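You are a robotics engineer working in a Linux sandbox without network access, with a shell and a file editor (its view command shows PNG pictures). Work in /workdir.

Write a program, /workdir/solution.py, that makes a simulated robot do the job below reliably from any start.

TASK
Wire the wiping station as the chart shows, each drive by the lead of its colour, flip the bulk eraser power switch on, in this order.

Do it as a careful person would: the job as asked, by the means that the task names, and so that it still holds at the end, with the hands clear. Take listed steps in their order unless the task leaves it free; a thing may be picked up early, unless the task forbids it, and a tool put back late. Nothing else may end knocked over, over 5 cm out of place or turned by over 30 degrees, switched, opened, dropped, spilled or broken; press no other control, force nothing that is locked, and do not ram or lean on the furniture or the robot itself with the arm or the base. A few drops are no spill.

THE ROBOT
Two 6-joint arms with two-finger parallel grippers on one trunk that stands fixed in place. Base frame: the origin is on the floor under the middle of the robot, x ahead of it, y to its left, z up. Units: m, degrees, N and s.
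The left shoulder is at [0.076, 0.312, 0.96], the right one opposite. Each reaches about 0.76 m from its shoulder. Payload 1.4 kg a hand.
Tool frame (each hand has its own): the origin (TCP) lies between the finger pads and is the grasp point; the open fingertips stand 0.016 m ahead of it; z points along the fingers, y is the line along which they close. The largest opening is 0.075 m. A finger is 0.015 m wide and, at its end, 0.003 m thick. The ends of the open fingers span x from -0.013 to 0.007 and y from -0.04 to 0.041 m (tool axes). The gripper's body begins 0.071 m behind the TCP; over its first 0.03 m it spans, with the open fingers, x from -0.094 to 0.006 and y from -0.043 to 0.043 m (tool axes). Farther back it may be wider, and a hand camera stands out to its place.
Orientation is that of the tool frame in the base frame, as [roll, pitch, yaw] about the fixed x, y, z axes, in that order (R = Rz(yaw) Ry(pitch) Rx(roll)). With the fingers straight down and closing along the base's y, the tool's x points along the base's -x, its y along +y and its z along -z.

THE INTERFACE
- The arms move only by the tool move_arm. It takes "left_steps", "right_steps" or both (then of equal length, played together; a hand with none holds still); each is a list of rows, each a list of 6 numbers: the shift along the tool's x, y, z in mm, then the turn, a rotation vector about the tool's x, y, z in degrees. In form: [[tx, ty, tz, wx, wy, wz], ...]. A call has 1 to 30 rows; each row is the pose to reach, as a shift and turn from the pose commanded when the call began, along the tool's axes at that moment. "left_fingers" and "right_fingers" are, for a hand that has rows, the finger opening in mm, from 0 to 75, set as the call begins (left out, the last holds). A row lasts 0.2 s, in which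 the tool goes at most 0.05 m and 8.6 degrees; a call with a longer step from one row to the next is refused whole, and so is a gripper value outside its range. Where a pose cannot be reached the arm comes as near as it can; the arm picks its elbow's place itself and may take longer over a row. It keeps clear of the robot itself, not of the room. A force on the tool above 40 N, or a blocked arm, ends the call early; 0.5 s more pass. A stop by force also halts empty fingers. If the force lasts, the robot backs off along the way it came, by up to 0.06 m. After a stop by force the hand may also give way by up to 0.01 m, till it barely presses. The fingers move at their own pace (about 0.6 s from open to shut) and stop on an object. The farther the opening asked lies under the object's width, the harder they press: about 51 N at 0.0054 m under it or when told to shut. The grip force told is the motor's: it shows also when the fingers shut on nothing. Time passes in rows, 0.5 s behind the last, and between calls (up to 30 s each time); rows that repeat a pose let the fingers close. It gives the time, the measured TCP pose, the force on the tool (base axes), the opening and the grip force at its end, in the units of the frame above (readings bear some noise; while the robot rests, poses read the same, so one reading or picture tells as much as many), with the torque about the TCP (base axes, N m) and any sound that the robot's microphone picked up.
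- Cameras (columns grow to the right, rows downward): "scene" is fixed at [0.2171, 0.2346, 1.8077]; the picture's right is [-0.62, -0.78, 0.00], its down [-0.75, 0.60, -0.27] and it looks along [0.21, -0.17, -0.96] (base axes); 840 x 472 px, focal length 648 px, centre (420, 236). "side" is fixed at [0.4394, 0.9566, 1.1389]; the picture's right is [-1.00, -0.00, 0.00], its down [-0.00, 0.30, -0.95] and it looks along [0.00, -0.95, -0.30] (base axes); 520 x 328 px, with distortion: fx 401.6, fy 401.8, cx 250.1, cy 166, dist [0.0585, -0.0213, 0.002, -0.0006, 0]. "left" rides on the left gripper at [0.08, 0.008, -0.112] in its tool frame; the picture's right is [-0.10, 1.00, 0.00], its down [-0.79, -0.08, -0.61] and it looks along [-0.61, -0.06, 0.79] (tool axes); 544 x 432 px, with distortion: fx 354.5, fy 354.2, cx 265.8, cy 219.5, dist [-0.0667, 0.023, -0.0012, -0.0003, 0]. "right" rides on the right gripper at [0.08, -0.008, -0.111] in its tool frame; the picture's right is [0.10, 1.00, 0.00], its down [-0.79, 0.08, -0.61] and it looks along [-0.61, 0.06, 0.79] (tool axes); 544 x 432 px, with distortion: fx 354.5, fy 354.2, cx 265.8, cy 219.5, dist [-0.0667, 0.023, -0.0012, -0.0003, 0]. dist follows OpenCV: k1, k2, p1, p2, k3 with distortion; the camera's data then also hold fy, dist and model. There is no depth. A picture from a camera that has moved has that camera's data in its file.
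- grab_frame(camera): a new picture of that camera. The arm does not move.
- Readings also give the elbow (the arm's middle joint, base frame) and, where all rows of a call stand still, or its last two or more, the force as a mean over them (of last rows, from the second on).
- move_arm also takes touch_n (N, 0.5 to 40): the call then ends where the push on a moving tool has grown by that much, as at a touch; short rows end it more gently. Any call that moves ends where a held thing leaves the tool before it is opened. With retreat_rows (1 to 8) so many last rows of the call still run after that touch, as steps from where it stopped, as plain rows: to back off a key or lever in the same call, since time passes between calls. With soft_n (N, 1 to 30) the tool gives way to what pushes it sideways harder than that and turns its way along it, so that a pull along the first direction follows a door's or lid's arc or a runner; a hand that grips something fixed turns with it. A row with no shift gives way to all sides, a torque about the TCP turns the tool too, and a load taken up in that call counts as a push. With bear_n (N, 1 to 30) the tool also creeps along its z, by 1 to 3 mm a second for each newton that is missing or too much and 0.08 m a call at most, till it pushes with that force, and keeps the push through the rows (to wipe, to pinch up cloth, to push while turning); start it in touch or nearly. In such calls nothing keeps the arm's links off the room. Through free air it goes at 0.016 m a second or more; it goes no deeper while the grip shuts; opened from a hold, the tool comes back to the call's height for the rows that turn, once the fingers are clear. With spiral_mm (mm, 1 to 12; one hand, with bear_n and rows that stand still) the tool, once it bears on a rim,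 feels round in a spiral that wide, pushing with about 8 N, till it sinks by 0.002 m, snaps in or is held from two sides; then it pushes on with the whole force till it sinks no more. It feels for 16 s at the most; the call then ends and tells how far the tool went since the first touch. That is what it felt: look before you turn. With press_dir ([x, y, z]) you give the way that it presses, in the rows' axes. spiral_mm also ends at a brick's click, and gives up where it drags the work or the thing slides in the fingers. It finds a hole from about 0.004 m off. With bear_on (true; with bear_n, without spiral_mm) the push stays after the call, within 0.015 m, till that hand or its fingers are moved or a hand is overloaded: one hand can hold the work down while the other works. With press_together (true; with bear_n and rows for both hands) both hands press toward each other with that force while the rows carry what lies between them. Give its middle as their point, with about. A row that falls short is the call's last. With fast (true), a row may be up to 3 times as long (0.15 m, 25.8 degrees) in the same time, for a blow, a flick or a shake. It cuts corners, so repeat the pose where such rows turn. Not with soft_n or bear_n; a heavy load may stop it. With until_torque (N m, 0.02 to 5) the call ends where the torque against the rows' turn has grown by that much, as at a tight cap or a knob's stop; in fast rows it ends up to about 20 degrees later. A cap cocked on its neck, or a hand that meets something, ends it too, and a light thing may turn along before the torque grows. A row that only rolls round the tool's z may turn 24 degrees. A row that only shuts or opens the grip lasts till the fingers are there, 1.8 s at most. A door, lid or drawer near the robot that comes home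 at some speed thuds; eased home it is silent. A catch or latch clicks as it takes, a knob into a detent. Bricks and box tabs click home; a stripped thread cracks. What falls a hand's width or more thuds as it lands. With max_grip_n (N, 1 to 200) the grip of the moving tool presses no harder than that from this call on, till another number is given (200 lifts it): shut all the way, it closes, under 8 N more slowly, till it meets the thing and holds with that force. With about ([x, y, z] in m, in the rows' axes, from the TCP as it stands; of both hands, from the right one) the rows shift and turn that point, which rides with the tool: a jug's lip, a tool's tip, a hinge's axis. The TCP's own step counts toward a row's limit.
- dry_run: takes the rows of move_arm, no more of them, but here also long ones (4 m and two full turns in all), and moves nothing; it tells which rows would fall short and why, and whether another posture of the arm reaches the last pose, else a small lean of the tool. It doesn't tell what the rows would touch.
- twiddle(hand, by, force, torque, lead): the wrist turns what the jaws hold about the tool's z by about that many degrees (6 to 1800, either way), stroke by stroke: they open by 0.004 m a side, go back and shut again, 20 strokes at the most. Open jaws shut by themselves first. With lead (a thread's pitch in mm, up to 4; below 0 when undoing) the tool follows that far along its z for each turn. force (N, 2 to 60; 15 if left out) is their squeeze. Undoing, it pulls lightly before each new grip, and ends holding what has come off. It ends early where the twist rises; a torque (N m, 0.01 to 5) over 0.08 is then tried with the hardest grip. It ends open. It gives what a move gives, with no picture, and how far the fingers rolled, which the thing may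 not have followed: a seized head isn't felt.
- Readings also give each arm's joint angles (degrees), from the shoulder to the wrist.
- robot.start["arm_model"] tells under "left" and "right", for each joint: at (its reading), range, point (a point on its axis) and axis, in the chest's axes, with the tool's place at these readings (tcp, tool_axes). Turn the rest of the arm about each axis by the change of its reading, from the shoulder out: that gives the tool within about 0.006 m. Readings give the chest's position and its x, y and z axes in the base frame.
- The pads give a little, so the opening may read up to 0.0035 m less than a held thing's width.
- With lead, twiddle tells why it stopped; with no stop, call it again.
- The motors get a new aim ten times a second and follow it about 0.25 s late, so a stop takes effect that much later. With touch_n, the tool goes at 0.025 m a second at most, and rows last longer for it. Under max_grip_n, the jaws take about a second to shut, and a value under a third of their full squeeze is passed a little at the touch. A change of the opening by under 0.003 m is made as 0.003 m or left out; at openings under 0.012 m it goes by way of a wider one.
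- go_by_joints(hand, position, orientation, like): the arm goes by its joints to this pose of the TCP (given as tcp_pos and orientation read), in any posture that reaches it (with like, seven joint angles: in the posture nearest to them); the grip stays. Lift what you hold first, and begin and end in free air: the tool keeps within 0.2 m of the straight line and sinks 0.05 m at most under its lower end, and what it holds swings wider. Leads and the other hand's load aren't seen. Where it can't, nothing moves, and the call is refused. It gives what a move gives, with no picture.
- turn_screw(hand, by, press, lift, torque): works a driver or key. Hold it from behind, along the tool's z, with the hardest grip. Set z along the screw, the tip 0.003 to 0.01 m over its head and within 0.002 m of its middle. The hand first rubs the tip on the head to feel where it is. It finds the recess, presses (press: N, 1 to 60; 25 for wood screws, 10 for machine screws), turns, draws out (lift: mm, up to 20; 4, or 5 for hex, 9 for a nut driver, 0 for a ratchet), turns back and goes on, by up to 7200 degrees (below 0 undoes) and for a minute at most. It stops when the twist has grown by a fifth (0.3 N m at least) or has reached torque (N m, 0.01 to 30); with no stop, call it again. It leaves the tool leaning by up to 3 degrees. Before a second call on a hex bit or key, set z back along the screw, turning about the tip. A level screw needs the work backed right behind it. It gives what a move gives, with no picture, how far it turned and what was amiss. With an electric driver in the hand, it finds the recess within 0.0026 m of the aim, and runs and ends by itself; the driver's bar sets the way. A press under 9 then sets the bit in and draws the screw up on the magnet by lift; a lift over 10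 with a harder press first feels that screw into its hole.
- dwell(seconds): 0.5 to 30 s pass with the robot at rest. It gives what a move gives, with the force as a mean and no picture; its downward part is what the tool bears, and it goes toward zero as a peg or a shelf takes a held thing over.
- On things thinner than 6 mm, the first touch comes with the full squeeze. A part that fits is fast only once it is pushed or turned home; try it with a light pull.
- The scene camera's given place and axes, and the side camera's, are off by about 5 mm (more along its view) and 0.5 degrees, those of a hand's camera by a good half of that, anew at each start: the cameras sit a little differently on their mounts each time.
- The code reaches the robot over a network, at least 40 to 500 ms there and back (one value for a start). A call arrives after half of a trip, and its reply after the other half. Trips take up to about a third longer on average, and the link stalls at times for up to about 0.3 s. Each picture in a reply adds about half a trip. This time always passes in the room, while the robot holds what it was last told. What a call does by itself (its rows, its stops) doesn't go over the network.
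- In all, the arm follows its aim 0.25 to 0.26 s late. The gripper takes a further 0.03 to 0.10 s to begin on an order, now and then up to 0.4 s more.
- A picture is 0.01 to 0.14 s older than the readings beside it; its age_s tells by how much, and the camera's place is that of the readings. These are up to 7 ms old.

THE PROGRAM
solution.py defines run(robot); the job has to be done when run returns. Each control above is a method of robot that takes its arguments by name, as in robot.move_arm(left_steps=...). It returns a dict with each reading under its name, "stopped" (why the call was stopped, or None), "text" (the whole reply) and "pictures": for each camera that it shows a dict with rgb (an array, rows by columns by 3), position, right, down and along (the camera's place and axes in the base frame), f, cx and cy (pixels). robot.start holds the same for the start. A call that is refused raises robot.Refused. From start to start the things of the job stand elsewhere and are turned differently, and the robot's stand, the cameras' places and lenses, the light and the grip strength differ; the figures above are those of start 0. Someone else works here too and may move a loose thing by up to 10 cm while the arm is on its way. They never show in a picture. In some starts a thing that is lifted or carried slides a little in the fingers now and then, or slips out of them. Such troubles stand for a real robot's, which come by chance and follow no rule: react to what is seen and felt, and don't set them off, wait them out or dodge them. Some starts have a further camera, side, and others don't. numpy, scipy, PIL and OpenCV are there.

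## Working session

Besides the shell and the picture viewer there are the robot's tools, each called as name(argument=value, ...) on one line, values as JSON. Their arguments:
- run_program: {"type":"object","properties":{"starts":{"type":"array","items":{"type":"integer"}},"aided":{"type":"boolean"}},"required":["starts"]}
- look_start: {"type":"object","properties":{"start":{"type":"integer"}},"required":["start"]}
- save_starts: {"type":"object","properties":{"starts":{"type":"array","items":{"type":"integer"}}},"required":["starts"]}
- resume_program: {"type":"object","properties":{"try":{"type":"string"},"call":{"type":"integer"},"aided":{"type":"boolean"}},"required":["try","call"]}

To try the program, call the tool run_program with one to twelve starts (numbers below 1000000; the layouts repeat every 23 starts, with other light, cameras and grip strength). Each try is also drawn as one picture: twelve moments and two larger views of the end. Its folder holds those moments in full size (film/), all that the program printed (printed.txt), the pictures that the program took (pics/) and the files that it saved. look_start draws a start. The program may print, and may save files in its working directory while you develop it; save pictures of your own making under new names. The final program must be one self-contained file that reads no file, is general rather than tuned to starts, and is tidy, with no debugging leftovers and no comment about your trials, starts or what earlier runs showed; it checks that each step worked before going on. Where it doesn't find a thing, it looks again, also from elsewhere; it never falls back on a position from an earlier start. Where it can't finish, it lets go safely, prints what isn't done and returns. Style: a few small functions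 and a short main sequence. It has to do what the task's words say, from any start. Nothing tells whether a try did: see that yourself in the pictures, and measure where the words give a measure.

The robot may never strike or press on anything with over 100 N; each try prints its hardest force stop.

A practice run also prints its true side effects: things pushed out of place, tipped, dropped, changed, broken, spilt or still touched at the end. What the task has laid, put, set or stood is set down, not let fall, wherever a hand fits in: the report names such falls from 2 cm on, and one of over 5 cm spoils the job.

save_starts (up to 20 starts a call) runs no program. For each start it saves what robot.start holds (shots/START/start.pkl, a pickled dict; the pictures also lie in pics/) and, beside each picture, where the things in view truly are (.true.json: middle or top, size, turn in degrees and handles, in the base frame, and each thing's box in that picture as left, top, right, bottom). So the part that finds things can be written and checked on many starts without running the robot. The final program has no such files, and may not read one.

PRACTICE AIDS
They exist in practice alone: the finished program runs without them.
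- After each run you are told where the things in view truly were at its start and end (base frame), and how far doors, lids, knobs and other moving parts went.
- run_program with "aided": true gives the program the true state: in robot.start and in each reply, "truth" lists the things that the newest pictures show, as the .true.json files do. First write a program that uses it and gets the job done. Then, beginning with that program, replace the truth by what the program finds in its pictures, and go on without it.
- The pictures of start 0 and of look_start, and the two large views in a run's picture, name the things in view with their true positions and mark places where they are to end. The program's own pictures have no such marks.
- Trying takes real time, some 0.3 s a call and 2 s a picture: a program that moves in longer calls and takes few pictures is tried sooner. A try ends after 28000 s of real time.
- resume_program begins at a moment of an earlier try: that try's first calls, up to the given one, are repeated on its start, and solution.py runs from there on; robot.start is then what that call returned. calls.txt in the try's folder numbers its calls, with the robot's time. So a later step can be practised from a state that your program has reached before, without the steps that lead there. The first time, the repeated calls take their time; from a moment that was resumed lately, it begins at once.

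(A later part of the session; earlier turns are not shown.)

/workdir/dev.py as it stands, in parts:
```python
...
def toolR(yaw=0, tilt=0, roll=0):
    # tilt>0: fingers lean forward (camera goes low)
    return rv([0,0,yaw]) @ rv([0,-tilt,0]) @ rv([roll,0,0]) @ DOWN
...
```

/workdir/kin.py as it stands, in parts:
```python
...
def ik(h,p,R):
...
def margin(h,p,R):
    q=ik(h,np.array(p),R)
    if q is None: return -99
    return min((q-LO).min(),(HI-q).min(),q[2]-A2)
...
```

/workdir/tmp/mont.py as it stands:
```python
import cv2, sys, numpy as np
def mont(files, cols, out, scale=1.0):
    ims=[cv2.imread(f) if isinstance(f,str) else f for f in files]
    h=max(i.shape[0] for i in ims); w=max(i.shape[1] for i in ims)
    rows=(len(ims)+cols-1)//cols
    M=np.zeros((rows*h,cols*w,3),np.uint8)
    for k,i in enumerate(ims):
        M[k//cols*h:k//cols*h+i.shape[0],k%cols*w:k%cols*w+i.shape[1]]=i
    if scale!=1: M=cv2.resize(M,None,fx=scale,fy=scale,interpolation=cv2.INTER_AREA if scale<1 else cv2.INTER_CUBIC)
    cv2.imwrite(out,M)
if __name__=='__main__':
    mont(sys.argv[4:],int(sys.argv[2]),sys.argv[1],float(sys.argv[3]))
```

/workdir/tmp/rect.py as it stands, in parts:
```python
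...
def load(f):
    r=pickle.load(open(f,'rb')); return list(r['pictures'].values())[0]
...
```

```bash
cd /workdir
cat > tmp/t.py <<'E'
import sys; sys.path.insert(0,'/workdir')
from dev2 import *
import glob
for s in range(23):
    T={}
    for f in glob.glob(f'shots/{s}/pics/*.true.json'):
        for t in json.load(open(f))['things']: T[(t['name'],tuple(t['centre']))]=t
    out=[]
    for col in 'yellow green red white blue'.split():
        P=[t for t in T.values() if t['name']==col+' drive plug']
        best=[]
        for t in P:
            h='left' if t['centre'][1]>0 else 'right'; hd=t['yaw']+90
            p=np.array(t['centre'])-rv([0,0,hd])@[0.05,0,0.004]
            for off in (0,10,-10,20,-20,30,-30,40,-40,50,-50):
                for lean in (0,10,20,30,40):
                    R=toolR(hd+off,lean); m=min(margin(h,p-R@[0.007,0,.016]+[0,0,dz],R) for dz in (0,0.04))
                    if m>12: best.append((abs(off)+lean*.1,off,lean,int(m)))
        out.append(f"{col[0]} {min(best)[1:] if best else None}")
    print(s,' | '.join(out))
for z in (1.1,1.15,1.2):
  for x,y in ((0.38,0.0),(0.38,0.08)):
    print('hold',x,y,z)
    for lean in (20,35,54,70,90):
        print('  ',lean,[int(margin('left',[x,y,z],toolR(yw,lean))) for yw in (-150,-135,-120,-105,-90,-75,-60,-45,-30,0,30)])
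for x,y,z in ((0.38,0,0.85),(0.38,-0.08,0.85),(0.38,0.08,0.85)):
    print('catch',x,y,z,[int(margin('left',[x,y,z],toolR(yw,54))) for yw in (-150,-135,-120,-105,-90,-75,-60,-45,-30,0,30)])
E
python3 tmp/t.py
```

```text
0 y (0, 0, 36) | g (0, 0, 44) | r (0, 0, 19) | w (0, 0, 44) | b (0, 0, 35)
1 y (0, 0, 38) | g (0, 0, 30) | r (0, 0, 32) | w (0, 0, 37) | b (0, 30, 26)
2 y (0, 0, 45) | g (0, 0, 29) | r None | w (0, 0, 43) | b (0, 0, 33)
3 y (0, 0, 22) | g (0, 0, 36) | r (0, 0, 26) | w (0, 0, 44) | b (-40, 40, 20)
4 y (0, 0, 28) | g (0, 0, 29) | r (0, 0, 21) | w (0, 0, 46) | b (0, 20, 12)
5 y (0, 0, 13) | g (0, 0, 30) | r (20, 30, 19) | w (0, 0, 42) | b (0, 10, 15)
6 y (0, 0, 39) | g (0, 0, 26) | r (20, 40, 20) | w (0, 0, 42) | b (0, 40, 15)
7 y (0, 0, 48) | g (0, 0, 32) | r (0, 0, 16) | w (0, 0, 46) | b (0, 10, 22)
8 y (0, 0, 45) | g (0, 0, 28) | r (-10, 0, 13) | w (0, 0, 42) | b (-30, 30, 20)
9 y (0, 0, 45) | g (0, 0, 24) | r (0, 0, 17) | w (0, 0, 45) | b (0, 20, 17)
10 y (0, 0, 47) | g (0, 0, 42) | r (0, 0, 12) | w (0, 0, 44) | b (0, 30, 26)
11 y (0, 0, 14) | g (0, 0, 21) | r None | w (0, 0, 45) | b (0, 10, 16)
12 y (0, 0, 46) | g (0, 0, 30) | r (-10, 0, 13) | w (0, 0, 43) | b (0, 20, 12)
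13 y (0, 0, 24) | g (0, 0, 32) | r (0, 0, 19) | w (0, 0, 42) | b (0, 0, 31)
14 y (10, 0, 16) | g (0, 0, 14) | r (20, 40, 24) | w (0, 0, 48) | b (0, 0, 17)
15 y (0, 0, 46) | g (0, 0, 35) | r (0, 40, 18) | w (0, 0, 47) | b (-10, 30, 19)
16 y (0, 0, 45) | g (0, 0, 17) | r (30, 40, 20) | w (0, 0, 33) | b (0, 10, 22)
17 y (0, 0, 46) | g (0, 0, 35) | r (0, 0, 25) | w (0, 0, 42) | b (0, 0, 14)
18 y (0, 0, 45) | g (0, 0, 26) | r (10, 30, 24) | w (0, 0, 35) | b (0, 20, 23)
19 y (0, 0, 14) | g (0, 0, 13) | r (0, 0, 12) | w (0, 0, 45) | b (-30, 30, 15)
20 y (0, 0, 46) | g (0, 0, 12) | r (0, 0, 12) | w (0, 0, 43) | b (-20, 20, 13)
21 y (0, 0, 16) | g (0, 0, 23) | r (0, 0, 24) | w (0, 0, 43) | b (0, 20, 19)
22 y (0, 0, 31) | g (0, 0, 20) | r None | w (0, 0, 42) | b (-40, 40, 32)
hold 0.38 0.0 1.1
   20 [-99, -99, -99, -99, -99, -99, -99, -99, -99, -99, -99]
   35 [-99, -99, -99, -99, -2, 10, 17, 19, 18, 1, -99]
   54 [-99, -99, -99, 3, 28, 43, 50, 53, 52, 33, -99]
   70 [-99, -99, -99, 20, 30, 46, 64, 62, 63, 34, -24]
   90 [-99, -99, -99, 4, 20, 39, 42, 40, 41, 25, -90]
hold 0.38 0.08 1.1
   20 [-99, -99, -99, -99, -99, -12, -7, -4, -3, -10, -99]
   35 [-99, -99, -99, -17, 0, 10, 18, 22, 23, 14, -10]
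   54 [-99, -99, -99, -9, 17, 35, 46, 51, 52, 40, 2]
   70 [-99, -99, -99, -9, 22, 34, 52, 54, 54, 41, 10]
   90 [-99, -99, -84, -74, 7, 25, 36, 33, 32, 32, -1]
hold 0.38 0.0 1.15
   20 [-99, -99, -99, -99, -99, -99, -99, -99, -99, -99, -99]
   35 [-99, -99, -99, -99, -99, -99, -99, -99, -99, -99, -99]
   54 [-99, -99, -99, -99, 13, 30, 38, 41, 39, 18, -99]
   70 [-99, -99, -99, 8, 30, 46, 65, 69, 68, 34, -99]
   90 [-99, -99, -99, 4, 20, 39, 52, 50, 51, 25, -99]
hold 0.38 0.08 1.15
   20 [-99, -99, -99, -99, -99, -99, -99, -99, -99, -99, -99]
   35 [-99, -99, -99, -99, -99, -9, 2, 7, 7, -3, -99]
   54 [-99, -99, -99, -99, 2, 23, 34, 40, 41, 28, -16]
   70 [-99, -99, -99, -26, 22, 34, 52, 66, 66, 41, -3]
   90 [-99, -99, -99, -85, 7, 25, 45, 44, 43, 32, -1]
hold 0.38 0.0 1.2
   20 [-99, -99, -99, -99, -99, -99, -99, -99, -99, -99, -99]
   35 [-99, -99, -99, -99, -99, -99, -99, -99, -99, -99, -99]
   54 [-99, -99, -99, -99, -99, 11, 23, 26, 24, -99, -99]
   70 [-99, -99, -99, -99, 30, 46, 56, 58, 56, 34, -99]
   90 [-99, -99, -99, 4, 20, 39, 61, 62, 63, 25, -99]
hold 0.38 0.08 1.2
   20 [-99, -99, -99, -99, -99, -99, -99, -99, -99, -99, -99]
   35 [-99, -99, -99, -99, -99, -99, -99, -99, -99, -99, -99]
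   54 [-99, -99, -99, -99, -99, 7, 21, 27, 28, 14, -99]
   70 [-99, -99, -99, -99, 10, 34, 51, 55, 56, 41, -99]
   90 [-99, -99, -99, -102, 7, 25, 45, 55, 55, 32, -1]
catch 0.38 0 0.85 [-22, 2, 25, 36, 44, 48, 43, 41, 42, 46, 32]
catch 0.38 -0.08 0.85 [-99, 4, 34, 40, 49, 61, 57, 56, 59, 43, 17]
catch 0.38 0.08 0.85 [-25, -10, 9, 33, 38, 41, 34, 30, 29, 38, 35]
```

```bash
cd /workdir && cat > core.py <<'E'
import numpy as np
import cv2
from scipy.spatial.transform import Rotation

SIDES = ("left", "right")
SIGN = {"left": 1, "right": -1}
OTHER = {"left": "right", "right": "left"}
TABLE = 0.74


def rot(*degrees):
    return Rotation.from_rotvec(np.ravel(degrees), degrees=True).as_matrix()


def turn_of(R):
    return Rotation.from_matrix(R[:3, :3]).as_rotvec(degrees=True)


def frame(p=(0, 0, 0), R=np.eye(3)):
    T = np.eye(4)
    T[:3, :3], T[:3, 3] = R, p
    return T


def at(T, points):
    return np.asarray(points) @ T[:3, :3].T + T[:3, 3]


inv = np.linalg.inv
norm = np.linalg.norm
DOWN = np.diag([-1.0, 1, -1])


def tool(p, yaw, lean):
    """Tool pose with the fingers leaning from straight down toward the heading yaw."""
    return frame(p, rot(0, 0, yaw) @ rot(0, -lean, 0) @ DOWN)


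WRIST = np.array([-0.044, 0, -0.1663])
UPPER, FORE, NECK = 0.264, np.array([0.245, 0, 0.06]), 0.074
BEND = np.degrees(np.arctan2(FORE[2], FORE[0]))
LOW = np.array([-140, -88, BEND, -88, -88, -118])
HIGH = np.array([140, 118, 175, 88, 88, 118])
STIFFNESS = np.array([80, 80, 80, 10, 10, 10])
STICTION = np.array([0.45, 1.1, -1.0, 1.1, 0.9, 1.2])


def base(side):
    return np.array([0.06, 0.3 * SIGN[side], 0.96])


def forward(side, q):
    fore, neck = q[1] + q[2] - 90, q[1] + q[2] + q[3] - 180
    wrist = [0.02, 0, 0] + rot(0, q[1], 0)[:, 2] * UPPER + rot(0, fore, 0) @ FORE - rot(0, neck, 0)[:, 2] * NECK
    R = Rotation.from_euler("ZYX", [q[0], neck, q[4]], degrees=True).as_matrix() @ rot(0, 0, q[5]) @ DOWN
    return frame(base(side) + rot(0, 0, q[0]) @ wrist - R @ WRIST, R)


def joints(side, T):
    """Joint angles for a tool pose; NaN where it is too far away."""
    wrist = at(T, WRIST) - base(side)
    pan = np.degrees(np.arctan2(wrist[1], wrist[0]))
    neck, roll, spin = Rotation.from_matrix(rot(0, 0, -pan) @ T[:3, :3] @ DOWN).as_euler("YXZ")
    out, up = np.hypot(*wrist[:2]) - 0.02 + NECK * np.sin(neck), wrist[2] + NECK * np.cos(neck)
    fore = norm(FORE)
    cos = (out ** 2 + up ** 2 - UPPER ** 2 - fore ** 2) / (2 * UPPER * fore)
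    elbow = np.arccos(cos) if abs(cos) <= 1 else np.nan
    lift = np.arctan2(out, up) - np.arctan2(fore * np.sin(elbow), UPPER + fore * cos)
    return np.r_[pan, np.degrees([lift, elbow, neck - lift - elbow, roll, spin]) + [0, BEND, 180 - BEND, 0, 0]]


def slack(side, T):
    """Degrees left to the nearest joint limit."""
    q = joints(side, T)
    return np.nan_to_num(np.minimum(q - LOW, HIGH - q).min(), nan=-90)


def pushing(side, T, point, force):
    """Joint aims with which the soft arm stays at T and exerts force at a point of the tool."""
    q = joints(side, T)
    lever = [(at(forward(side, q + 0.01 * e), point) - at(T, point)) / np.radians(0.01) for e in np.eye(6)]
    return q + np.degrees(np.array(lever) @ force / STIFFNESS)


class Rig:
    """The robot, with the joint angles that each arm was last told."""

    def __init__(self, robot):
        self.robot, self.state, self.aim, self.heard = robot, robot.start, {}, ""
        for side in SIDES:
            self.anchor(side)

    def pose(self, side):
        R = Rotation.from_euler("xyz", self.state[side + "_orientation"], degrees=True).as_matrix()
        return frame(self.state[side + "_tcp_pos"], R)

    def aimed(self, side):
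        return forward(side, self.aim[side])

    def width(self, side):
        return self.state[side + "_grip_width"]

    def anchor(self, side):
        self.aim[side] = joints(side, self.pose(side))
        self.state = self.robot.go_by_joints(hand=side, position=self.state[side + "_tcp_pos"],
                                             orientation=self.state[side + "_orientation"])

    def play(self, paths, fingers=None):
        """Runs rows of joint angles for one or both arms; False if the robot stopped early."""
        count = max(map(len, paths.values()))
        self.heard = ""
        for first in range(0, count, 30):
            call = {side + "_fingers": mm for side, mm in (fingers or {}).items() if first == 0}
            for side, path in paths.items():
                part = (list(path) + [path[-1]] * count)[first:min(first + 30, count)]
                steps = [inv(self.aimed(side)) @ forward(side, q) for q in part]
                call[side + "_steps"] = [np.r_[S[:3, 3] * 1000, turn_of(S)].tolist() for S in steps]
                self.aim[side] = part[-1]
            self.state = self.robot.move_arm(fast=True, **call)
            self.heard += str(self.state.get("heard") or "")
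            if self.state["stopped"]:
                for side in paths:
                    self.anchor(side)
                return False
        return True

    def path(self, side, poses, speed=0.4, start=None):
        """Rows that ease through the poses at about this top speed."""
        knots = np.array([self.aim[side] if start is None else start] + [joints(side, T) for T in poses])
        fine = np.concatenate([np.linspace(a, b, 12, endpoint=False) for a, b in zip(knots, knots[1:])] + [knots[-1:]])
        places = [forward(side, q) for q in fine]
        steps = [max(norm(a[:3, 3] - b[:3, 3]), norm(turn_of(inv(a) @ b)) * 0.0055, 1e-6)
                 for a, b in zip(places, places[1:])]
        way = np.r_[0, np.cumsum(steps)]
        count = int(np.ceil(way[-1] / (0.2 * speed) * 1.3))
        t = np.arange(1, count + 1) / count
        done = (t - 0.3 * np.sin(2 * np.pi * t) / (2 * np.pi)) * way[-1]
        return list(np.array([np.interp(done, way, q) for q in fine.T]).T)

    def move(self, side, *poses, speed=0.4, fingers=None, settle=False):
        rows = self.path(side, poses, speed)
        if settle:
            rows += shake(rows[-1])
        return self.play({side: rows}, None if fingers is None else {side: fingers})

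    def grip(self, side, mm):
        self.play({side: [self.aim[side]]}, {side: mm})
        return self.width(side)


def shake(q):
    """A dying shake about q, which frees the joints from their stiction."""
    return [q + a * STICTION for a in (1.4, 1.4, -1.2, -1.2, 1.0, 1.0, -0.8, -0.8, 0.6, 0.6, 0)]
E
cat > devx.py <<'E'
import sys, pickle, time, numpy as np, cv2
np.set_printoptions(precision=4, suppress=True, linewidth=170)
def tolog(): sys.stdout=open('log.txt','w',buffering=1)
class Rec:
    """wraps the robot: records replies, logs calls"""
    def __init__(s,robot,verbose=True):
        s.r=robot; s.start=robot.start; s.Refused=robot.Refused; s.last=robot.start; s.n=0; s.t0=time.time(); s.verbose=verbose; s.tag=''; s.truth=[]
        s.f=open('rec.pkl','wb'); pickle.dump(('start',{},robot.start),s.f)
    def __getattr__(s,name):
        def call(**k):
            r=getattr(s.r,name)(**k); s.n+=1
            pickle.dump((name,k,r),s.f); s.f.flush()
            if 'left_tcp_pos' in r:
                s.last=r
                if s.verbose or r['stopped'] or r.get('heard'):
                    hs=[h for h in ('left','right') if h+'_steps' in k or k.get('hand')==h]
                    print(f"  #{s.n} {name[:4]} t={r['t']} ({time.time()-s.t0:.0f}s)",*[f"{h[0]}:{r[h+'_tcp_pos']} w={r[h+'_grip_width']} F={r[h+'_ft_force']}" for h in hs],r['stopped'] or '',r.get('heard') or '')
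            if name=='grab_frame':
                tr=r.get('truth') or []; s.truth=tr['things'] if isinstance(tr,dict) else tr
                pickle.dump(dict(r,last={a:b for a,b in s.last.items() if a!='pictures'},tag=s.tag),open(f"p{s.n:03d}{s.tag}.pkl",'wb'))
            return r
        return call
    def snap(s,cam,tag=''):
        s.tag='_'+cam[0]+tag; r=s.grab_frame(camera=cam); s.tag=''; return r
    def plugs(s,col): return [t for t in s.truth if t['name']==col+' drive plug']
E
python3 - <<'E'
from core import *
import kin
T=tool([0.4,0.1,0.9],-30,50); q=joints('left',T); print(q,kin.ik('left',T[:3,3],T[:3,:3]),abs(forward('left',q)-T).max(),slack('left',tool([1,0,1],0,0)))
E
cat > solution.py <<'E'
import sys
sys.path.insert(0,'/workdir')
from core import *
from devx import *
GRIP=np.array([-0.0065,0,0.011])
def find(rb,col,cams):
    for c in cams:
        rb.snap(c,'t')
        if rb.plugs(col): return rb.plugs(col)
def hang(rb,col,B,tag):
    rb.snap(B,tag); P=rb.plugs(col)
    if not P or min(t['centre'][2] for t in P)>1.0: rb.snap('scene',tag); P=rb.plugs(col)
    t=min(P,key=lambda t:t['centre'][2]); print('   hang',tag,t['centre'],t['yaw'],t['tilt']); return t
def catch(rb,rig,col,B,errs,tag):
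    s=SIGN[B]; t=hang(rb,col,B,tag+'a')
    yaw=(t['yaw']-90+s*60+90)%180-90-s*60
    def G(c,yw,back=0):
        T=tool([0,0,0],yw,54); T[:3,3]=np.array(c)-T[:3,:3]@GRIP-rot(0,0,yw)@[back,0,0]; return T
    print('yaw',yaw,slack(B,G(t['centre'],yaw)))
    for k,dy in enumerate((-30,30)):
        if slack(B,G(t['centre'],yaw+dy,.04))>3: rig.move(B,G(t['centre'],yaw+dy,.04)); t=hang(rb,col,B,tag+f'v{k}')
    for e in errs:
        yw=yaw+e
        if slack(B,G(t['centre'],yw,.04))<3: continue
        rig.move(B,G(t['centre'],yw,.04),fingers=50); t=hang(rb,col,B,tag+'b')
        rig.move(B,G(np.array(t['centre'])+[0,0,.003],yw),settle=True,speed=.15); t0=hang(rb,col,B,tag+'c')
        w=rig.grip(B,0); t1=hang(rb,col,B,tag+'d'); T=rig.pose(B)
        hy=np.degrees(np.arctan2(T[1,1],T[0,1]))
        print('  ERR',e,'width',w,'yaw before/after',round((t0['yaw']-hy+90)%180-90),round((t1['yaw']-hy+90)%180-90),'in tool',(at(inv(T),t1['centre'])*1000).round(1))
        if e!=0: rig.grip(B,50); rig.move(B,G(t['centre'],yw,.04))
def run(robot):
    tolog(); rb=Rec(robot); rig=Rig(rb)
    import os; n=int(os.getcwd().split('start')[-1]); col={0:'red',1:'yellow',3:'blue',4:'white',5:'green',6:'red'}[n]
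    import json,glob
    P=[t for f in glob.glob(f'/workdir/shots/{n}/pics/*.true.json') for t in json.load(open(f))['things'] if t['name']==col+' drive plug']
    t=min(P,key=lambda t:t['centre'][0]); A='left' if t['centre'][1]>0 else 'right'; B=OTHER[A]; s=SIGN[A]
    hd=(t['yaw']+270)%360-180; p=np.array(t['centre'])-rot(0,0,hd)@[0.05,0,0.004]; best=[]
    for off in range(-50,51,10):
        for lean in (0,10,20,30,40):
            T=tool(p,hd+off,lean)@frame([-.005,0,-.016])
            if min(slack(A,frame([0,0,dz])@T) for dz in (0,.06))>12: best.append((abs(off)+lean*.1,off,lean,T))
    _,off,lean,T=min(best,key=lambda b:b[0]); print(col,A,p,hd,off,lean)
    up=lambda T,z: frame([0,0,z])@T
    rig.play({A:rig.path(A,[up(T,.06)]),B:rig.path(B,[tool([0.38,-s*0.16,0.92],s*70,54)])},{A:30,B:50})
    rb.snap(A,'hover'); rb.snap(B,'bg')
    rig.move(A,up(T,.025),settle=True); rb.snap(A,'low')
    rig.play({A:rig.path(A,[up(T,-.002)],.1)+[pushing(A,up(T,-.002),[0,0,.016],[0,0,-2])]}); rb.snap(A,'down')
    print('pinch',rig.grip(A,0)); rb.snap(A,'shut')
    hold=lambda h: tool([0.38,0,1.15],-SIGN[h]*70,62)
    mid=tool([0.42,s*0.25,1.10],-s*60,55)
    rig.move(A,up(T,.06),mid,hold(A),speed=.25); rb.snap('scene','h'); rb.dwell(seconds=1); rb.snap(A,'held')
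    catch(rb,rig,col,B,(20,-35,0),'1'); rb.snap('scene','c')
    rig.grip(A,40); rig.move(A,rig.aimed(A)@frame([0,0,-.05]),tool([0.36,s*0.2,1.1],-s*70,62))
    rig.play({B:rig.path(B,[hold(B)],.2),A:rig.path(A,[tool([0.38,s*0.16,0.92],-s*70,54)])}); rb.dwell(seconds=1); rb.snap('scene','h2'); rb.snap(B,'held')
    catch(rb,rig,col,A,(-20,10,0),'2'); rb.snap('scene','c2')
E
```

```text
[-30.6218   1.3198 135.0035  -6.3216   0.4763   0.3997] [-30.6218   1.3198 135.0035  -6.3216   0.4763   0.3997] 4.440892098500626e-16 -90.0
```

run_program(starts=[1,3,4,6], aided=true)

```text
start 1: the program ran to its end; ended at 49 s after 55 calls; force stops 0; side effects: wiping yellow lead b is still touched; wiping yellow lead is still touched; picture: runs/016_start1/film.png
truly, at the start (base frame, m): red drive lead middle [0.468, 0.415, 0.744]; red drive plug middle [0.456, 0.31, 0.745], turned -172.0 degrees; red drive plug middle [0.506, 0.317, 0.745], turned -173.0 degrees; yellow drive lead middle [0.385, 0.336, 0.743]; yellow drive plug middle [0.36, 0.233, 0.745], turned 180.0 degrees; yellow drive plug middle [0.41, 0.233, 0.745], turned 180.0 degrees; green drive lead middle [0.501, 0.346, 0.743]; green drive plug middle [0.475, 0.244, 0.745], turned 179.0 degrees; green drive plug middle [0.525, 0.244, 0.745], turned 179.0 degrees; blue drive lead middle [0.606, -0.21, 0.744]; blue drive plug middle [0.615, -0.104, 0.745], turned -17.0 degrees; blue drive plug middle [0.662, -0.122, 0.745], turned -19.0 degrees; white drive lead middle [0.415, -0.297, 0.743]; white drive plug middle [0.377, -0.199, 0.745], turned 7.0 degrees; white drive plug middle [0.427, -0.192, 0.745], turned 7.0 degrees; orange drive lead middle [0.551, -0.244, 0.743]
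truly, at the end (base frame, m): red drive lead middle [0.468, 0.415, 0.744]; red drive plug middle [0.456, 0.31, 0.745], turned -172.0 degrees; red drive plug middle [0.506, 0.317, 0.745], turned -173.0 degrees; yellow drive lead middle [0.422, -0.011, 1.173]; yellow drive plug middle [0.426, -0.013, 1.028], turned -30.0 degrees; yellow drive plug middle [0.391, 0.015, 1.134], turned -19.0 degrees; green drive lead middle [0.501, 0.346, 0.743]; green drive plug middle [0.475, 0.244, 0.745], turned 179.0 degrees; green drive plug middle [0.525, 0.244, 0.745], turned 179.0 degrees; blue drive lead middle [0.606, -0.21, 0.744]; blue drive plug middle [0.615, -0.104, 0.745], turned -17.0 degrees; blue drive plug middle [0.662, -0.122, 0.745], turned -19.0 degrees; white drive lead middle [0.415, -0.297, 0.743]; white drive plug middle [0.377, -0.199, 0.745], turned 7.0 degrees; white drive plug middle [0.427, -0.192, 0.745], turned 7.0 degrees; orange drive lead middle [0.551, -0.244, 0.743]

start 3: the program ran to its end; ended at 70 s after 61 calls; force stops 0; side effects: wiping blue lead b is still touched; wiping blue lead is still touched; picture: runs/016_start3/film.png
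truly, at the start (base frame, m): red drive lead middle [0.568, 0.417, 0.743]; red drive plug middle [0.542, 0.315, 0.745], turned 180.0 degrees; red drive plug middle [0.592, 0.314, 0.745], turned 180.0 degrees; yellow drive lead middle [0.393, 0.347, 0.744]; yellow drive plug middle [0.346, 0.25, 0.745], turned 165.0 degrees; yellow drive plug middle [0.397, 0.244, 0.745], turned 165.0 degrees; green drive lead middle [0.447, 0.4, 0.743]; green drive plug middle [0.451, 0.301, 0.746], turned -159.0 degrees; green drive plug middle [0.499, 0.303, 0.745], turned -163.0 degrees; blue drive lead middle [0.659, -0.221, 0.743]; blue drive plug middle [0.586, -0.144, 0.745], turned 30.0 degrees; blue drive plug middle [0.629, -0.119, 0.745], turned 30.0 degrees; white drive lead middle [0.385, -0.27, 0.743]; white drive plug middle [0.351, -0.17, 0.745], turned 5.0 degrees; white drive plug middle [0.401, -0.166, 0.745], turned 5.0 degrees; orange drive lead middle [0.492, -0.229, 0.743]
truly, at the end (base frame, m): red drive lead middle [0.568, 0.417, 0.743]; red drive plug middle [0.542, 0.315, 0.745], turned 180.0 degrees; red drive plug middle [0.592, 0.314, 0.745], turned 180.0 degrees; yellow drive lead middle [0.393, 0.347, 0.744]; yellow drive plug middle [0.346, 0.25, 0.745], turned 165.0 degrees; yellow drive plug middle [0.397, 0.244, 0.745], turned 165.0 degrees; green drive lead middle [0.447, 0.4, 0.743]; green drive plug middle [0.451, 0.301, 0.746], turned -159.0 degrees; green drive plug middle [0.499, 0.303, 0.745], turned -163.0 degrees; blue drive lead middle [0.434, 0.002, 1.057]; blue drive plug middle [0.428, -0.006, 0.878], turned -150.0 degrees; blue drive plug middle [0.388, -0.023, 1.14], turned -159.0 degrees; white drive lead middle [0.385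, -0.27, 0.743]; white drive plug middle [0.351, -0.17, 0.745], turned 5.0 degrees; white drive plug middle [0.401, -0.166, 0.745], turned 5.0 degrees; orange drive lead middle [0.487, -0.23, 0.743]

start 4: the program ran to its end; ended at 63 s after 67 calls; force stops 0; side effects: wiping white lead a is still touched; wiping white lead b is still touched; wiping white lead is still touched; picture: runs/016_start4/film.png
truly, at the start (base frame, m): red drive lead middle [0.599, 0.374, 0.743]; red drive plug middle [0.564, 0.275, 0.745], turned 174.0 degrees; red drive plug middle [0.614, 0.27, 0.745], turned 174.0 degrees; yellow drive lead middle [0.393, 0.376, 0.743]; yellow drive plug middle [0.361, 0.275, 0.745], turned 176.0 degrees; yellow drive plug middle [0.411, 0.272, 0.745], turned 176.0 degrees; green drive lead middle [0.481, 0.391, 0.743]; green drive plug middle [0.458, 0.288, 0.745], turned -180.0 degrees; green drive plug middle [0.508, 0.289, 0.745], turned -180.0 degrees; blue drive lead middle [0.607, -0.291, 0.743]; blue drive plug middle [0.578, -0.19, 0.745], turned 3.0 degrees; blue drive plug middle [0.628, -0.188, 0.745], turned 3.0 degrees; white drive lead middle [0.35, -0.23, 0.743]; white drive plug middle [0.343, -0.125, 0.745], turned -10.0 degrees; white drive plug middle [0.393, -0.134, 0.745], turned -10.0 degrees; orange drive lead middle [0.514, -0.268, 0.743]
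truly, at the end (base frame, m): red drive lead middle [0.599, 0.374, 0.743]; red drive plug middle [0.564, 0.275, 0.745], turned 174.0 degrees; red drive plug middle [0.614, 0.27, 0.745], turned 174.0 degrees; yellow drive lead middle [0.393, 0.376, 0.743]; yellow drive plug middle [0.361, 0.275, 0.745], turned 176.0 degrees; yellow drive plug middle [0.411, 0.272, 0.745], turned 176.0 degrees; green drive lead middle [0.481, 0.391, 0.743]; green drive plug middle [0.458, 0.288, 0.745], turned -180.0 degrees; green drive plug middle [0.508, 0.289, 0.745], turned -180.0 degrees; blue drive lead middle [0.607, -0.291, 0.743]; blue drive plug middle [0.578, -0.19, 0.745], turned 3.0 degrees; blue drive plug middle [0.628, -0.188, 0.745], turned 3.0 degrees; white drive lead middle [0.427, 0.005, 1.061]; white drive plug middle [0.417, -0.002, 0.883], turned -152.0 degrees; white drive plug middle [0.384, -0.02, 1.143], turned -160.0 degrees; orange drive lead middle [0.514, -0.268, 0.743]

start 6: the program ran to its end; ended at 55 s after 52 calls; force stops 0; side effects: wiping red lead b is still touched; wiping red lead is still touched; picture: runs/016_start6/film.png
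truly, at the start (base frame, m): red drive lead middle [0.655, 0.339, 0.743]; red drive plug middle [0.641, 0.235, 0.745], turned -174.0 degrees; red drive plug middle [0.691, 0.24, 0.745], turned -174.0 degrees; yellow drive lead middle [0.398, 0.319, 0.743]; yellow drive plug middle [0.369, 0.217, 0.745], turned 178.0 degrees; yellow drive plug middle [0.419, 0.215, 0.745], turned 178.0 degrees; green drive lead middle [0.491, 0.382, 0.743]; green drive plug middle [0.501, 0.277, 0.745], turned -161.0 degrees; green drive plug middle [0.548, 0.294, 0.745], turned -161.0 degrees; blue drive lead middle [0.637, -0.227, 0.743]; blue drive plug middle [0.639, -0.122, 0.745], turned -15.0 degrees; blue drive plug middle [0.687, -0.134, 0.745], turned -15.0 degrees; white drive lead middle [0.398, -0.263, 0.743]; white drive plug middle [0.392, -0.158, 0.745], turned -11.0 degrees; white drive plug middle [0.441, -0.167, 0.745], turned -11.0 degrees; orange drive lead middle [0.486, -0.271, 0.743]
truly, at the end (base frame, m): red drive lead middle [0.472, -0.018, 1.186]; red drive plug middle [0.475, -0.023, 1.042], turned -44.0 degrees; red drive plug middle [0.438, 0.029, 1.148], turned -39.0 degrees; yellow drive lead middle [0.398, 0.319, 0.743]; yellow drive plug middle [0.369, 0.217, 0.745], turned 178.0 degrees; yellow drive plug middle [0.419, 0.215, 0.745], turned 178.0 degrees; green drive lead middle [0.488, 0.382, 0.743]; green drive plug middle [0.501, 0.277, 0.745], turned -161.0 degrees; green drive plug middle [0.532, 0.29, 0.745], turned -168.0 degrees; blue drive lead middle [0.637, -0.227, 0.743]; blue drive plug middle [0.639, -0.122, 0.745], turned -15.0 degrees; blue drive plug middle [0.687, -0.134, 0.745], turned -15.0 degrees; white drive lead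 middle [0.398, -0.263, 0.743]; white drive plug middle [0.392, -0.158, 0.745], turned -11.0 degrees; white drive plug middle [0.441, -0.167, 0.745], turned -11.0 degrees; orange drive lead middle [0.486, -0.271, 0.743]
```

```bash
cd /workdir; for d in runs/016*; do echo == $d; grep -v "^  #" $d/log.txt; grep "^  #" $d/log.txt | grep -i "stop\|short" ; tail -1 $d/log.txt; done
```

```text
== runs/016_start1
yellow left [0.36  0.283 0.741] -90.0 0 0
pinch 0.0027
   hang 1a [0.377, -0.014, 0.813] -73.0 6
yaw 17.0 38.66559050985117
   hang 1v0 [0.378, -0.006, 0.813] -69.0 4
   hang 1v1 [0.379, -0.006, 0.813] -69.0 4
   hang 1b [0.379, -0.006, 0.813] -68.0 4
   hang 1c [0.379, -0.006, 0.814] -69.0 4
   hang 1d [0.385, -0.01, 0.815] -55.0 6
  ERR 20 width 0.016 yaw before/after -16 -2 in tool [-9.8 -7.4 13.6]
   hang 1b [0.38, -0.006, 0.814] -68.0 4
   hang 1c [0.384, -0.008, 0.815] -74.0 4
   hang 1d [0.382, -0.015, 0.816] -73.0 7
  ERR -35 width 0.0183 yaw before/after 34 35 in tool [-11.9  -5.8  14.6]
   hang 1b [0.38, -0.008, 0.815] -69.0 4
   hang 1c [0.379, -0.007, 0.815] -69.0 4
   hang 1d [0.381, -0.016, 0.817] -70.0 7
  ERR 0 width 0.016 yaw before/after 4 3 in tool [-8.  -7.7 10. ]
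   hang 2a [0.424, -0.014, 1.031] -30.0 5
yaw -120.0 -90.0
   hang 2v1 [0.426, -0.013, 1.029] -29.0 4
   hang 2v1 [0.426, -0.013, 1.029] -29.0 4
== runs/016_start3
blue right [ 0.611  -0.1873  0.741 ] 120.0 -40 40
pinch 0.002
   hang 1a [0.371, -0.009, 0.818] -115.0 6
yaw -25.0 39.76145494186267
   hang 1v0 [0.376, -0.015, 0.818] -118.0 5
   hang 1v1 [0.378, -0.017, 0.818] -118.0 4
   hang 1b [0.378, -0.017, 0.818] -118.0 4
   hang 1c [0.378, -0.017, 0.819] -118.0 4
   hang 1d [0.391, -0.006, 0.82] -119.0 8
  ERR 20 width 0.0 yaw before/after -22 -23 in tool [-16.1  12.2  18.4]
   hang 1b [0.378, -0.017, 0.819] -118.0 4
   hang 1c [0.378, -0.017, 0.82] -118.0 4
   hang 1d [0.374, -0.019, 0.82] -117.0 3
  ERR -35 width 0.0181 yaw before/after 33 34 in tool [-8.  -4.8 10.7]
   hang 1b [0.378, -0.017, 0.82] -118.0 4
   hang 1c [0.378, -0.017, 0.82] -118.0 4
   hang 1d [0.377, -0.021, 0.82] -115.0 2
  ERR 0 width 0.0158 yaw before/after -2 1 in tool [-10.5  -4.8  10.7]
   hang 2a [0.464, -0.006, 0.882] -150.0 2
yaw 120.0 -5.9708286260173935
   hang 2v0 [0.396, 0.007, 0.879] -151.0 13
   hang 2b [0.445, 0.009, 0.878] -151.0 4
   hang 2c [0.43, -0.004, 0.877] -149.0 5
   hang 2d [0.445, -0.003, 0.878] -150.0 2
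  ERR -20 width 0.0185 yaw before/after 21 20 in tool [1.4 1.4 1.5]
  #60 move t=69.4 (343s) r:[0.459, -0.0434, 0.8765] w=0.0504 F=[-0.4, -0.7, 0.0]  
== runs/016_start4
white right [ 0.3343 -0.1742  0.741 ] 80.0 0 0
pinch 0.0029
   hang 1a [0.383, -0.056, 0.815] -112.0 9
yaw -22.0 52.76662823611193
   hang 1v0 [0.409, 0.01, 0.815] -136.0 10
   hang 1v1 [0.386, 0.01, 0.814] -114.0 6
   hang 1b [0.382, 0.006, 0.813] -112.0 5
   hang 1c [0.378, 0.003, 0.813] -110.0 4
   hang 1d [0.375, 0.007, 0.812] -100.0 1
  ERR 20 width 0.0177 yaw before/after -18 -8 in tool [-2.7 -1.1  6.9]
   hang 1b [0.377, 0.003, 0.814] -110.0 4
   hang 1c [0.377, 0.003, 0.814] -110.0 4
   hang 1d [0.385, -0.013, 0.814] -125.0 2
  ERR -35 width 0.0 yaw before/after 37 22 in tool [-17.6  -0.   26.6]
   hang 1b [0.378, 0.002, 0.814] -111.0 4
   hang 1c [0.378, 0.003, 0.815] -110.0 4
   hang 1d [0.378, 0.001, 0.814] -113.0 2
  ERR 0 width 0.0161 yaw before/after 2 -1 in tool [-8.5 -1.7 12.6]
   hang 2a [0.417, 0.001, 0.886] -151.0 6
yaw 119.0 15.819603911398616
   hang 2v0 [0.421, 0.001, 0.885] -151.0 5
   hang 2b [0.422, 0.0, 0.884] -151.0 5
   hang 2c [0.421, -0.001, 0.882] -151.0 4
   hang 2d [0.417, 0.001, 0.882] -163.0 2
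  ERR -20 width 0.0164 yaw before/after 20 8 in tool [-6.   3.3 13.4]
   hang 2b [0.42, -0.001, 0.882] -151.0 5
   hang 2c [0.42, -0.001, 0.883] -151.0 4
   hang 2d [0.417, -0.002, 0.883] -152.0 2
  ERR 0 width 0.0161 yaw before/after 0 -1 in tool [-9.2  2.2  9.6]
  ERR 0 width 0.0161 yaw before/after 0 -1 in tool [-9.2  2.2  9.6]
== runs/016_start6
red left [0.6358 0.2847 0.741 ] -84.0 20 40
pinch 0.0006
   hang 1a [0.365, 0.011, 0.823] -68.0 6
yaw 22.0 40.61040729805222
   hang 1v0 [0.372, 0.018, 0.823] -66.0 4
   hang 1v1 [0.374, 0.019, 0.823] -66.0 4
   hang 1b [0.374, 0.019, 0.824] -66.0 4
   hang 1c [0.377, 0.021, 0.823] -66.0 4
   hang 1d [0.376, 0.02, 0.824] -65.0 4
  ERR 20 width 0.0 yaw before/after -23 -22 in tool [-19.8  17.3  11. ]
   hang 1b [0.374, 0.02, 0.824] -66.0 4
   hang 1c [0.4, 0.013, 0.827] -73.0 5
   hang 1d [0.4, 0.006, 0.826] -59.0 3
  ERR -35 width 0.0 yaw before/after 25 39 in tool [-25.3   3.8  15.9]
   hang 1b [0.38, 0.019, 0.825] -65.0 5
   hang 1c [0.391, 0.017, 0.824] -70.0 4
   hang 1d [0.395, 0.009, 0.823] -89.0 3
  ERR 0 width 0.0 yaw before/after -7 -26 in tool [-20.1   3.   10.7]
   hang 2a [0.475, -0.024, 1.042] -44.0 8
yaw -134.0 -90.0
yaw -134.0 -90.0
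```

```bash
cd /workdir && for d in runs/016*; do echo $d; stat -c '%y %n' $d/solution.py $d/p00[34]*.pkl $d/log.txt $d/film.png | cut -c12-19,36-; grep "^  #" $d/log.txt | tail -1; done; ls runs/016_start1/ runs/016_start1/pics | head -90 | tr '\n' ' '
```

```text
runs/016_start1
16:59:46 runs/016_start1/solution.py
16:59:56 runs/016_start1/p004_lhover.pkl
17:03:52 runs/016_start1/log.txt
00:00:00 runs/016_start1/film.png
  #52 move t=49.1 (243s) l:[0.4342, 0.0373, 1.0419] w=0.0398 F=[-3.9, 0.1, -2.4]  
runs/016_start3
16:59:44 runs/016_start3/solution.py
16:59:57 runs/016_start3/p004_rhover.pkl
17:05:27 runs/016_start3/log.txt
00:00:00 runs/016_start3/film.png
  #60 move t=69.4 (343s) r:[0.459, -0.0434, 0.8765] w=0.0504 F=[-0.4, -0.7, 0.0]  
runs/016_start4
16:59:45 runs/016_start4/solution.py
16:59:55 runs/016_start4/p004_rhover.pkl
17:05:07 runs/016_start4/log.txt
00:00:00 runs/016_start4/film.png
  #65 move t=62.5 (320s) r:[0.4253, -0.0124, 0.8812] w=0.0161 F=[0.5, -0.9, 0.2]  
runs/016_start6
16:59:47 runs/016_start6/solution.py
16:59:58 runs/016_start6/p004_lhover.pkl
17:04:16 runs/016_start6/log.txt
00:00:00 runs/016_start6/film.png
  #47 dwel t=53.9 (259s)  
runs/016_start1/: calls.txt film film.png log.txt p004_lhover.pkl p005_rbg.pkl p007_llow.pkl p009_ldown.pkl p011_lshut.pkl p013_sh.pkl p015_lheld.pkl p016_r1a.pkl p018_r1v0.pkl p020_r1v1.pkl p022_r1b.pkl p024_r1c.pkl p026_r1d.pkl p030_r1b.pkl p032_r1c.pkl p034_r1d.pkl p038_r1b.pkl p040_r1c.pkl p042_r1d.pkl p043_sc.pkl p048_sh2.pkl p049_rheld.pkl p050_l2a.pkl p051_s2a.pkl p053_l2v1.pkl p054_s2v1.pkl p055_sc2.pkl pics printed.txt rec.pkl solution.py  runs/016_start1/pics: 000_left.json 000_left.png 000_right.json 000_right.png 000_scene.json 000_scene.png 000_side.json 000_side.png 004_left.json 004_left.png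 005_right.json 005_right.png 008_left.json 008_left.png 010_left.json 010_left.png 012_left.json 012_left.png 015_scene.json 015_scene.png 017_left.json 017_left.png 018_right.json 018_right.png 020_right.json 020_right.png 023_right.json 023_right.png 025_right.json 025_right.png 027_right.json 027_right.png 030_right.json 030_right.png 034_right.json 034_right.png 037_right.json 037_right.png 039_right.json 039_right.png 043_right.json 043_right.png 046_right.json 046_right.png 048_right.json 048_right.png 049_scene.json 049_scene.png 055_scene.json 055_scene.png 056_right.json 056_right.png 
```

View /workdir/runs/016_start4/film.png

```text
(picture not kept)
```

```bash
cd /workdir
cat > tmp/show.py <<'E'
import sys,pickle,cv2,glob,numpy as np
sys.path.insert(0,'/workdir/tmp')
from mont import mont
def img(f,flip=True):
    r=pickle.load(open(f,'rb')); k,p=list(r['pictures'].items())[0]; im=p['rgb'][...,::-1]
    if flip and k in('left','right'): im=im[::-1,::-1]
    im=im.copy()
    if k=='scene': im=cv2.resize(im,(544,306),interpolation=cv2.INTER_AREA)
    cv2.putText(im,f.replace('runs/','').replace('.pkl',''),(3,14),0,.5,(0,0,0),3); cv2.putText(im,f.replace('runs/','').replace('.pkl',''),(3,14),0,.5,(0,255,255),1)
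    return im
if __name__=='__main__':
    mont([img(f) for f in sys.argv[3:]],int(sys.argv[1]),'/workdir/tmp/a.png',float(sys.argv[2]))
E
python3 tmp/show.py 4 0.85 runs/016_start1/p0{13,43,48,49}* runs/016_start1/p0{04,07,16,22}* runs/016_start6/p0{04,07,11}* runs/016_start6/p022* runs/016_start3/p0{22,24}* runs/016_start4/p0{22,24}*
```

```text
(no output)
```

View /workdir/tmp/a.png

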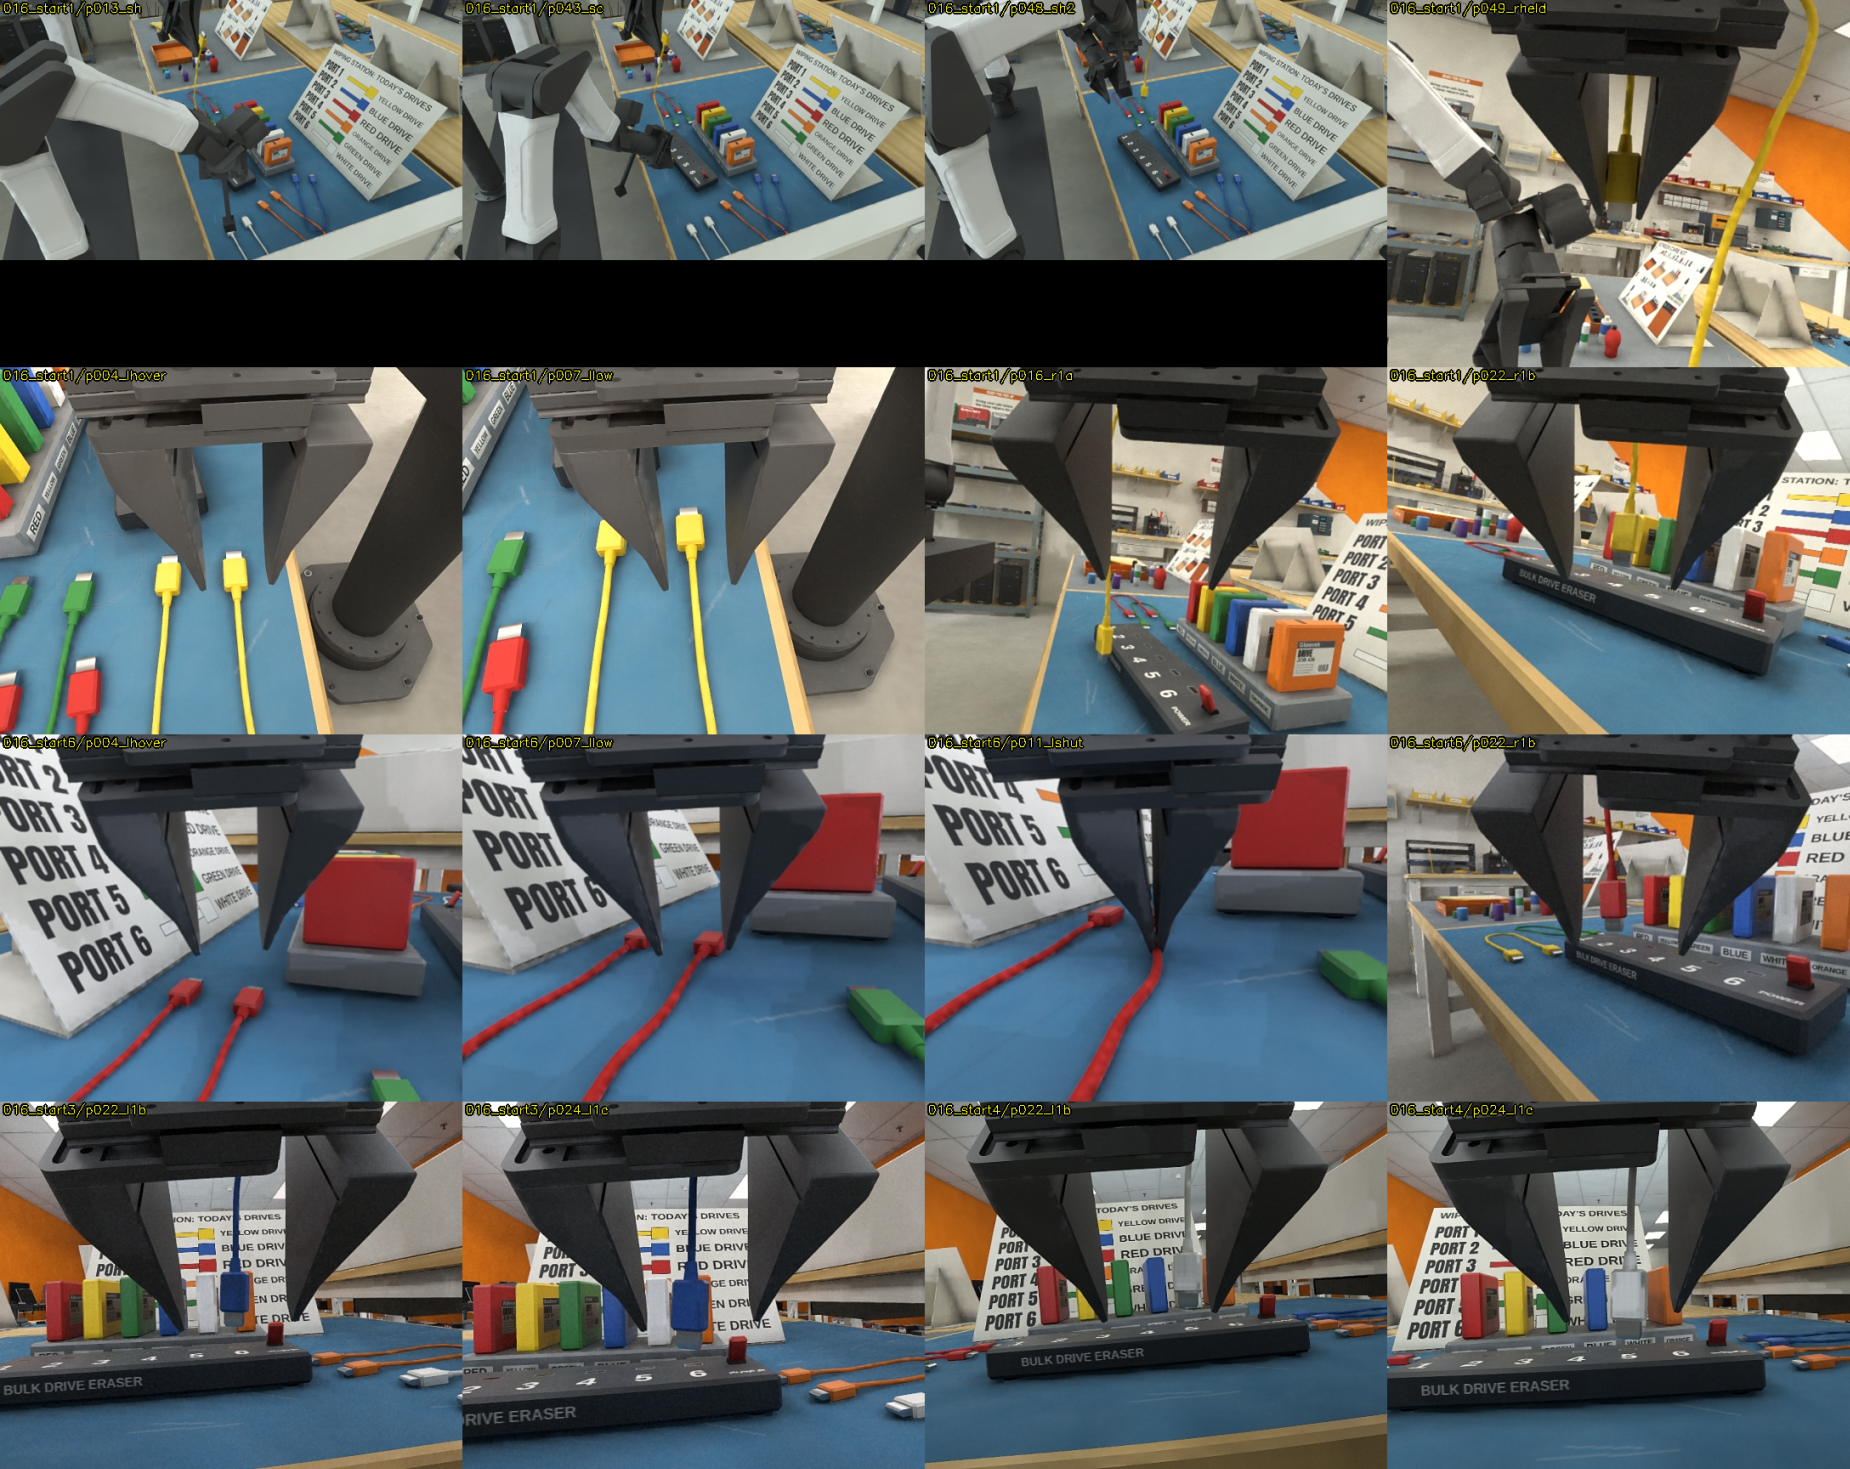

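```bash
cd /workdir && cat > tmp/zoom.py <<'E'
import sys,pickle,cv2,glob,numpy as np
sys.path.insert(0,'/workdir/tmp')
from mont import mont
def crop(f,col,half=(45,65),z=4):
    r=pickle.load(open(f,'rb')); k,p=list(r['pictures'].items())[0]
    tr=r['truth']; tr=tr['things'] if isinstance(tr,dict) else tr
    P=[t for t in tr if t['name']==col+' drive plug']
    t=min(P,key=lambda t:np.linalg.norm(np.array(t['centre'])-r['last'][k+'_tcp_pos'])); b=t['box']
    c=((b[0]+b[2])/2,(b[1]+b[3])/2)
    im=cv2.getRectSubPix(p['rgb'][...,::-1].copy(),(2*half[0],2*half[1]),(round(c[0])+.5,round(c[1])+.5))
    im=cv2.resize(im[::-1,::-1],None,fx=z,fy=z,interpolation=cv2.INTER_CUBIC)
    T=r['last'][k+'_orientation']
    from scipy.spatial.transform import Rotation as Rot
    R=Rot.from_euler('xyz',T,degrees=True).as_matrix(); hy=np.degrees(np.arctan2(R[1,1],R[0,1]))
    cv2.putText(im,f"{f[-12:-4]} {round((t['yaw']-hy+90)%180-90)} t{t['tilt']}",(3,14),0,.5,(255,0,255),1)
    return im
if __name__=='__main__':
    L=[]
    for s,col,ns in ((1,'yellow',(7,24,32,26,42)),(3,'blue',(24,32,40,42,22)),(4,'white',(24,32,40,42,22)),(6,'red',(24,22,30,38,18))):
        for n in ns:
            L.append(crop(glob.glob(f'runs/016_start{s}/p{n:03d}*')[0],col,z=3))
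    mont(L,5,'tmp/a.png')
E
python3 tmp/zoom.py
```

```text
Traceback (most recent call last):
  File "/workdir/tmp/zoom.py", line 21, in <module>
    L.append(crop(glob.glob(f'runs/016_start{s}/p{n:03d}*')[0],col,z=3))
             ~~~~^^^^^^^^^^^^^^^^^^^^^^^^^^^^^^^^^^^^^^^^^^^^^^^^^^^^^^
  File "/workdir/tmp/zoom.py", line 8, in crop
    t=min(P,key=lambda t:np.linalg.norm(np.array(t['centre'])-r['last'][k+'_tcp_pos'])); b=t['box']
                                                                                           ~^^^^^^^
KeyError: 'box'
```

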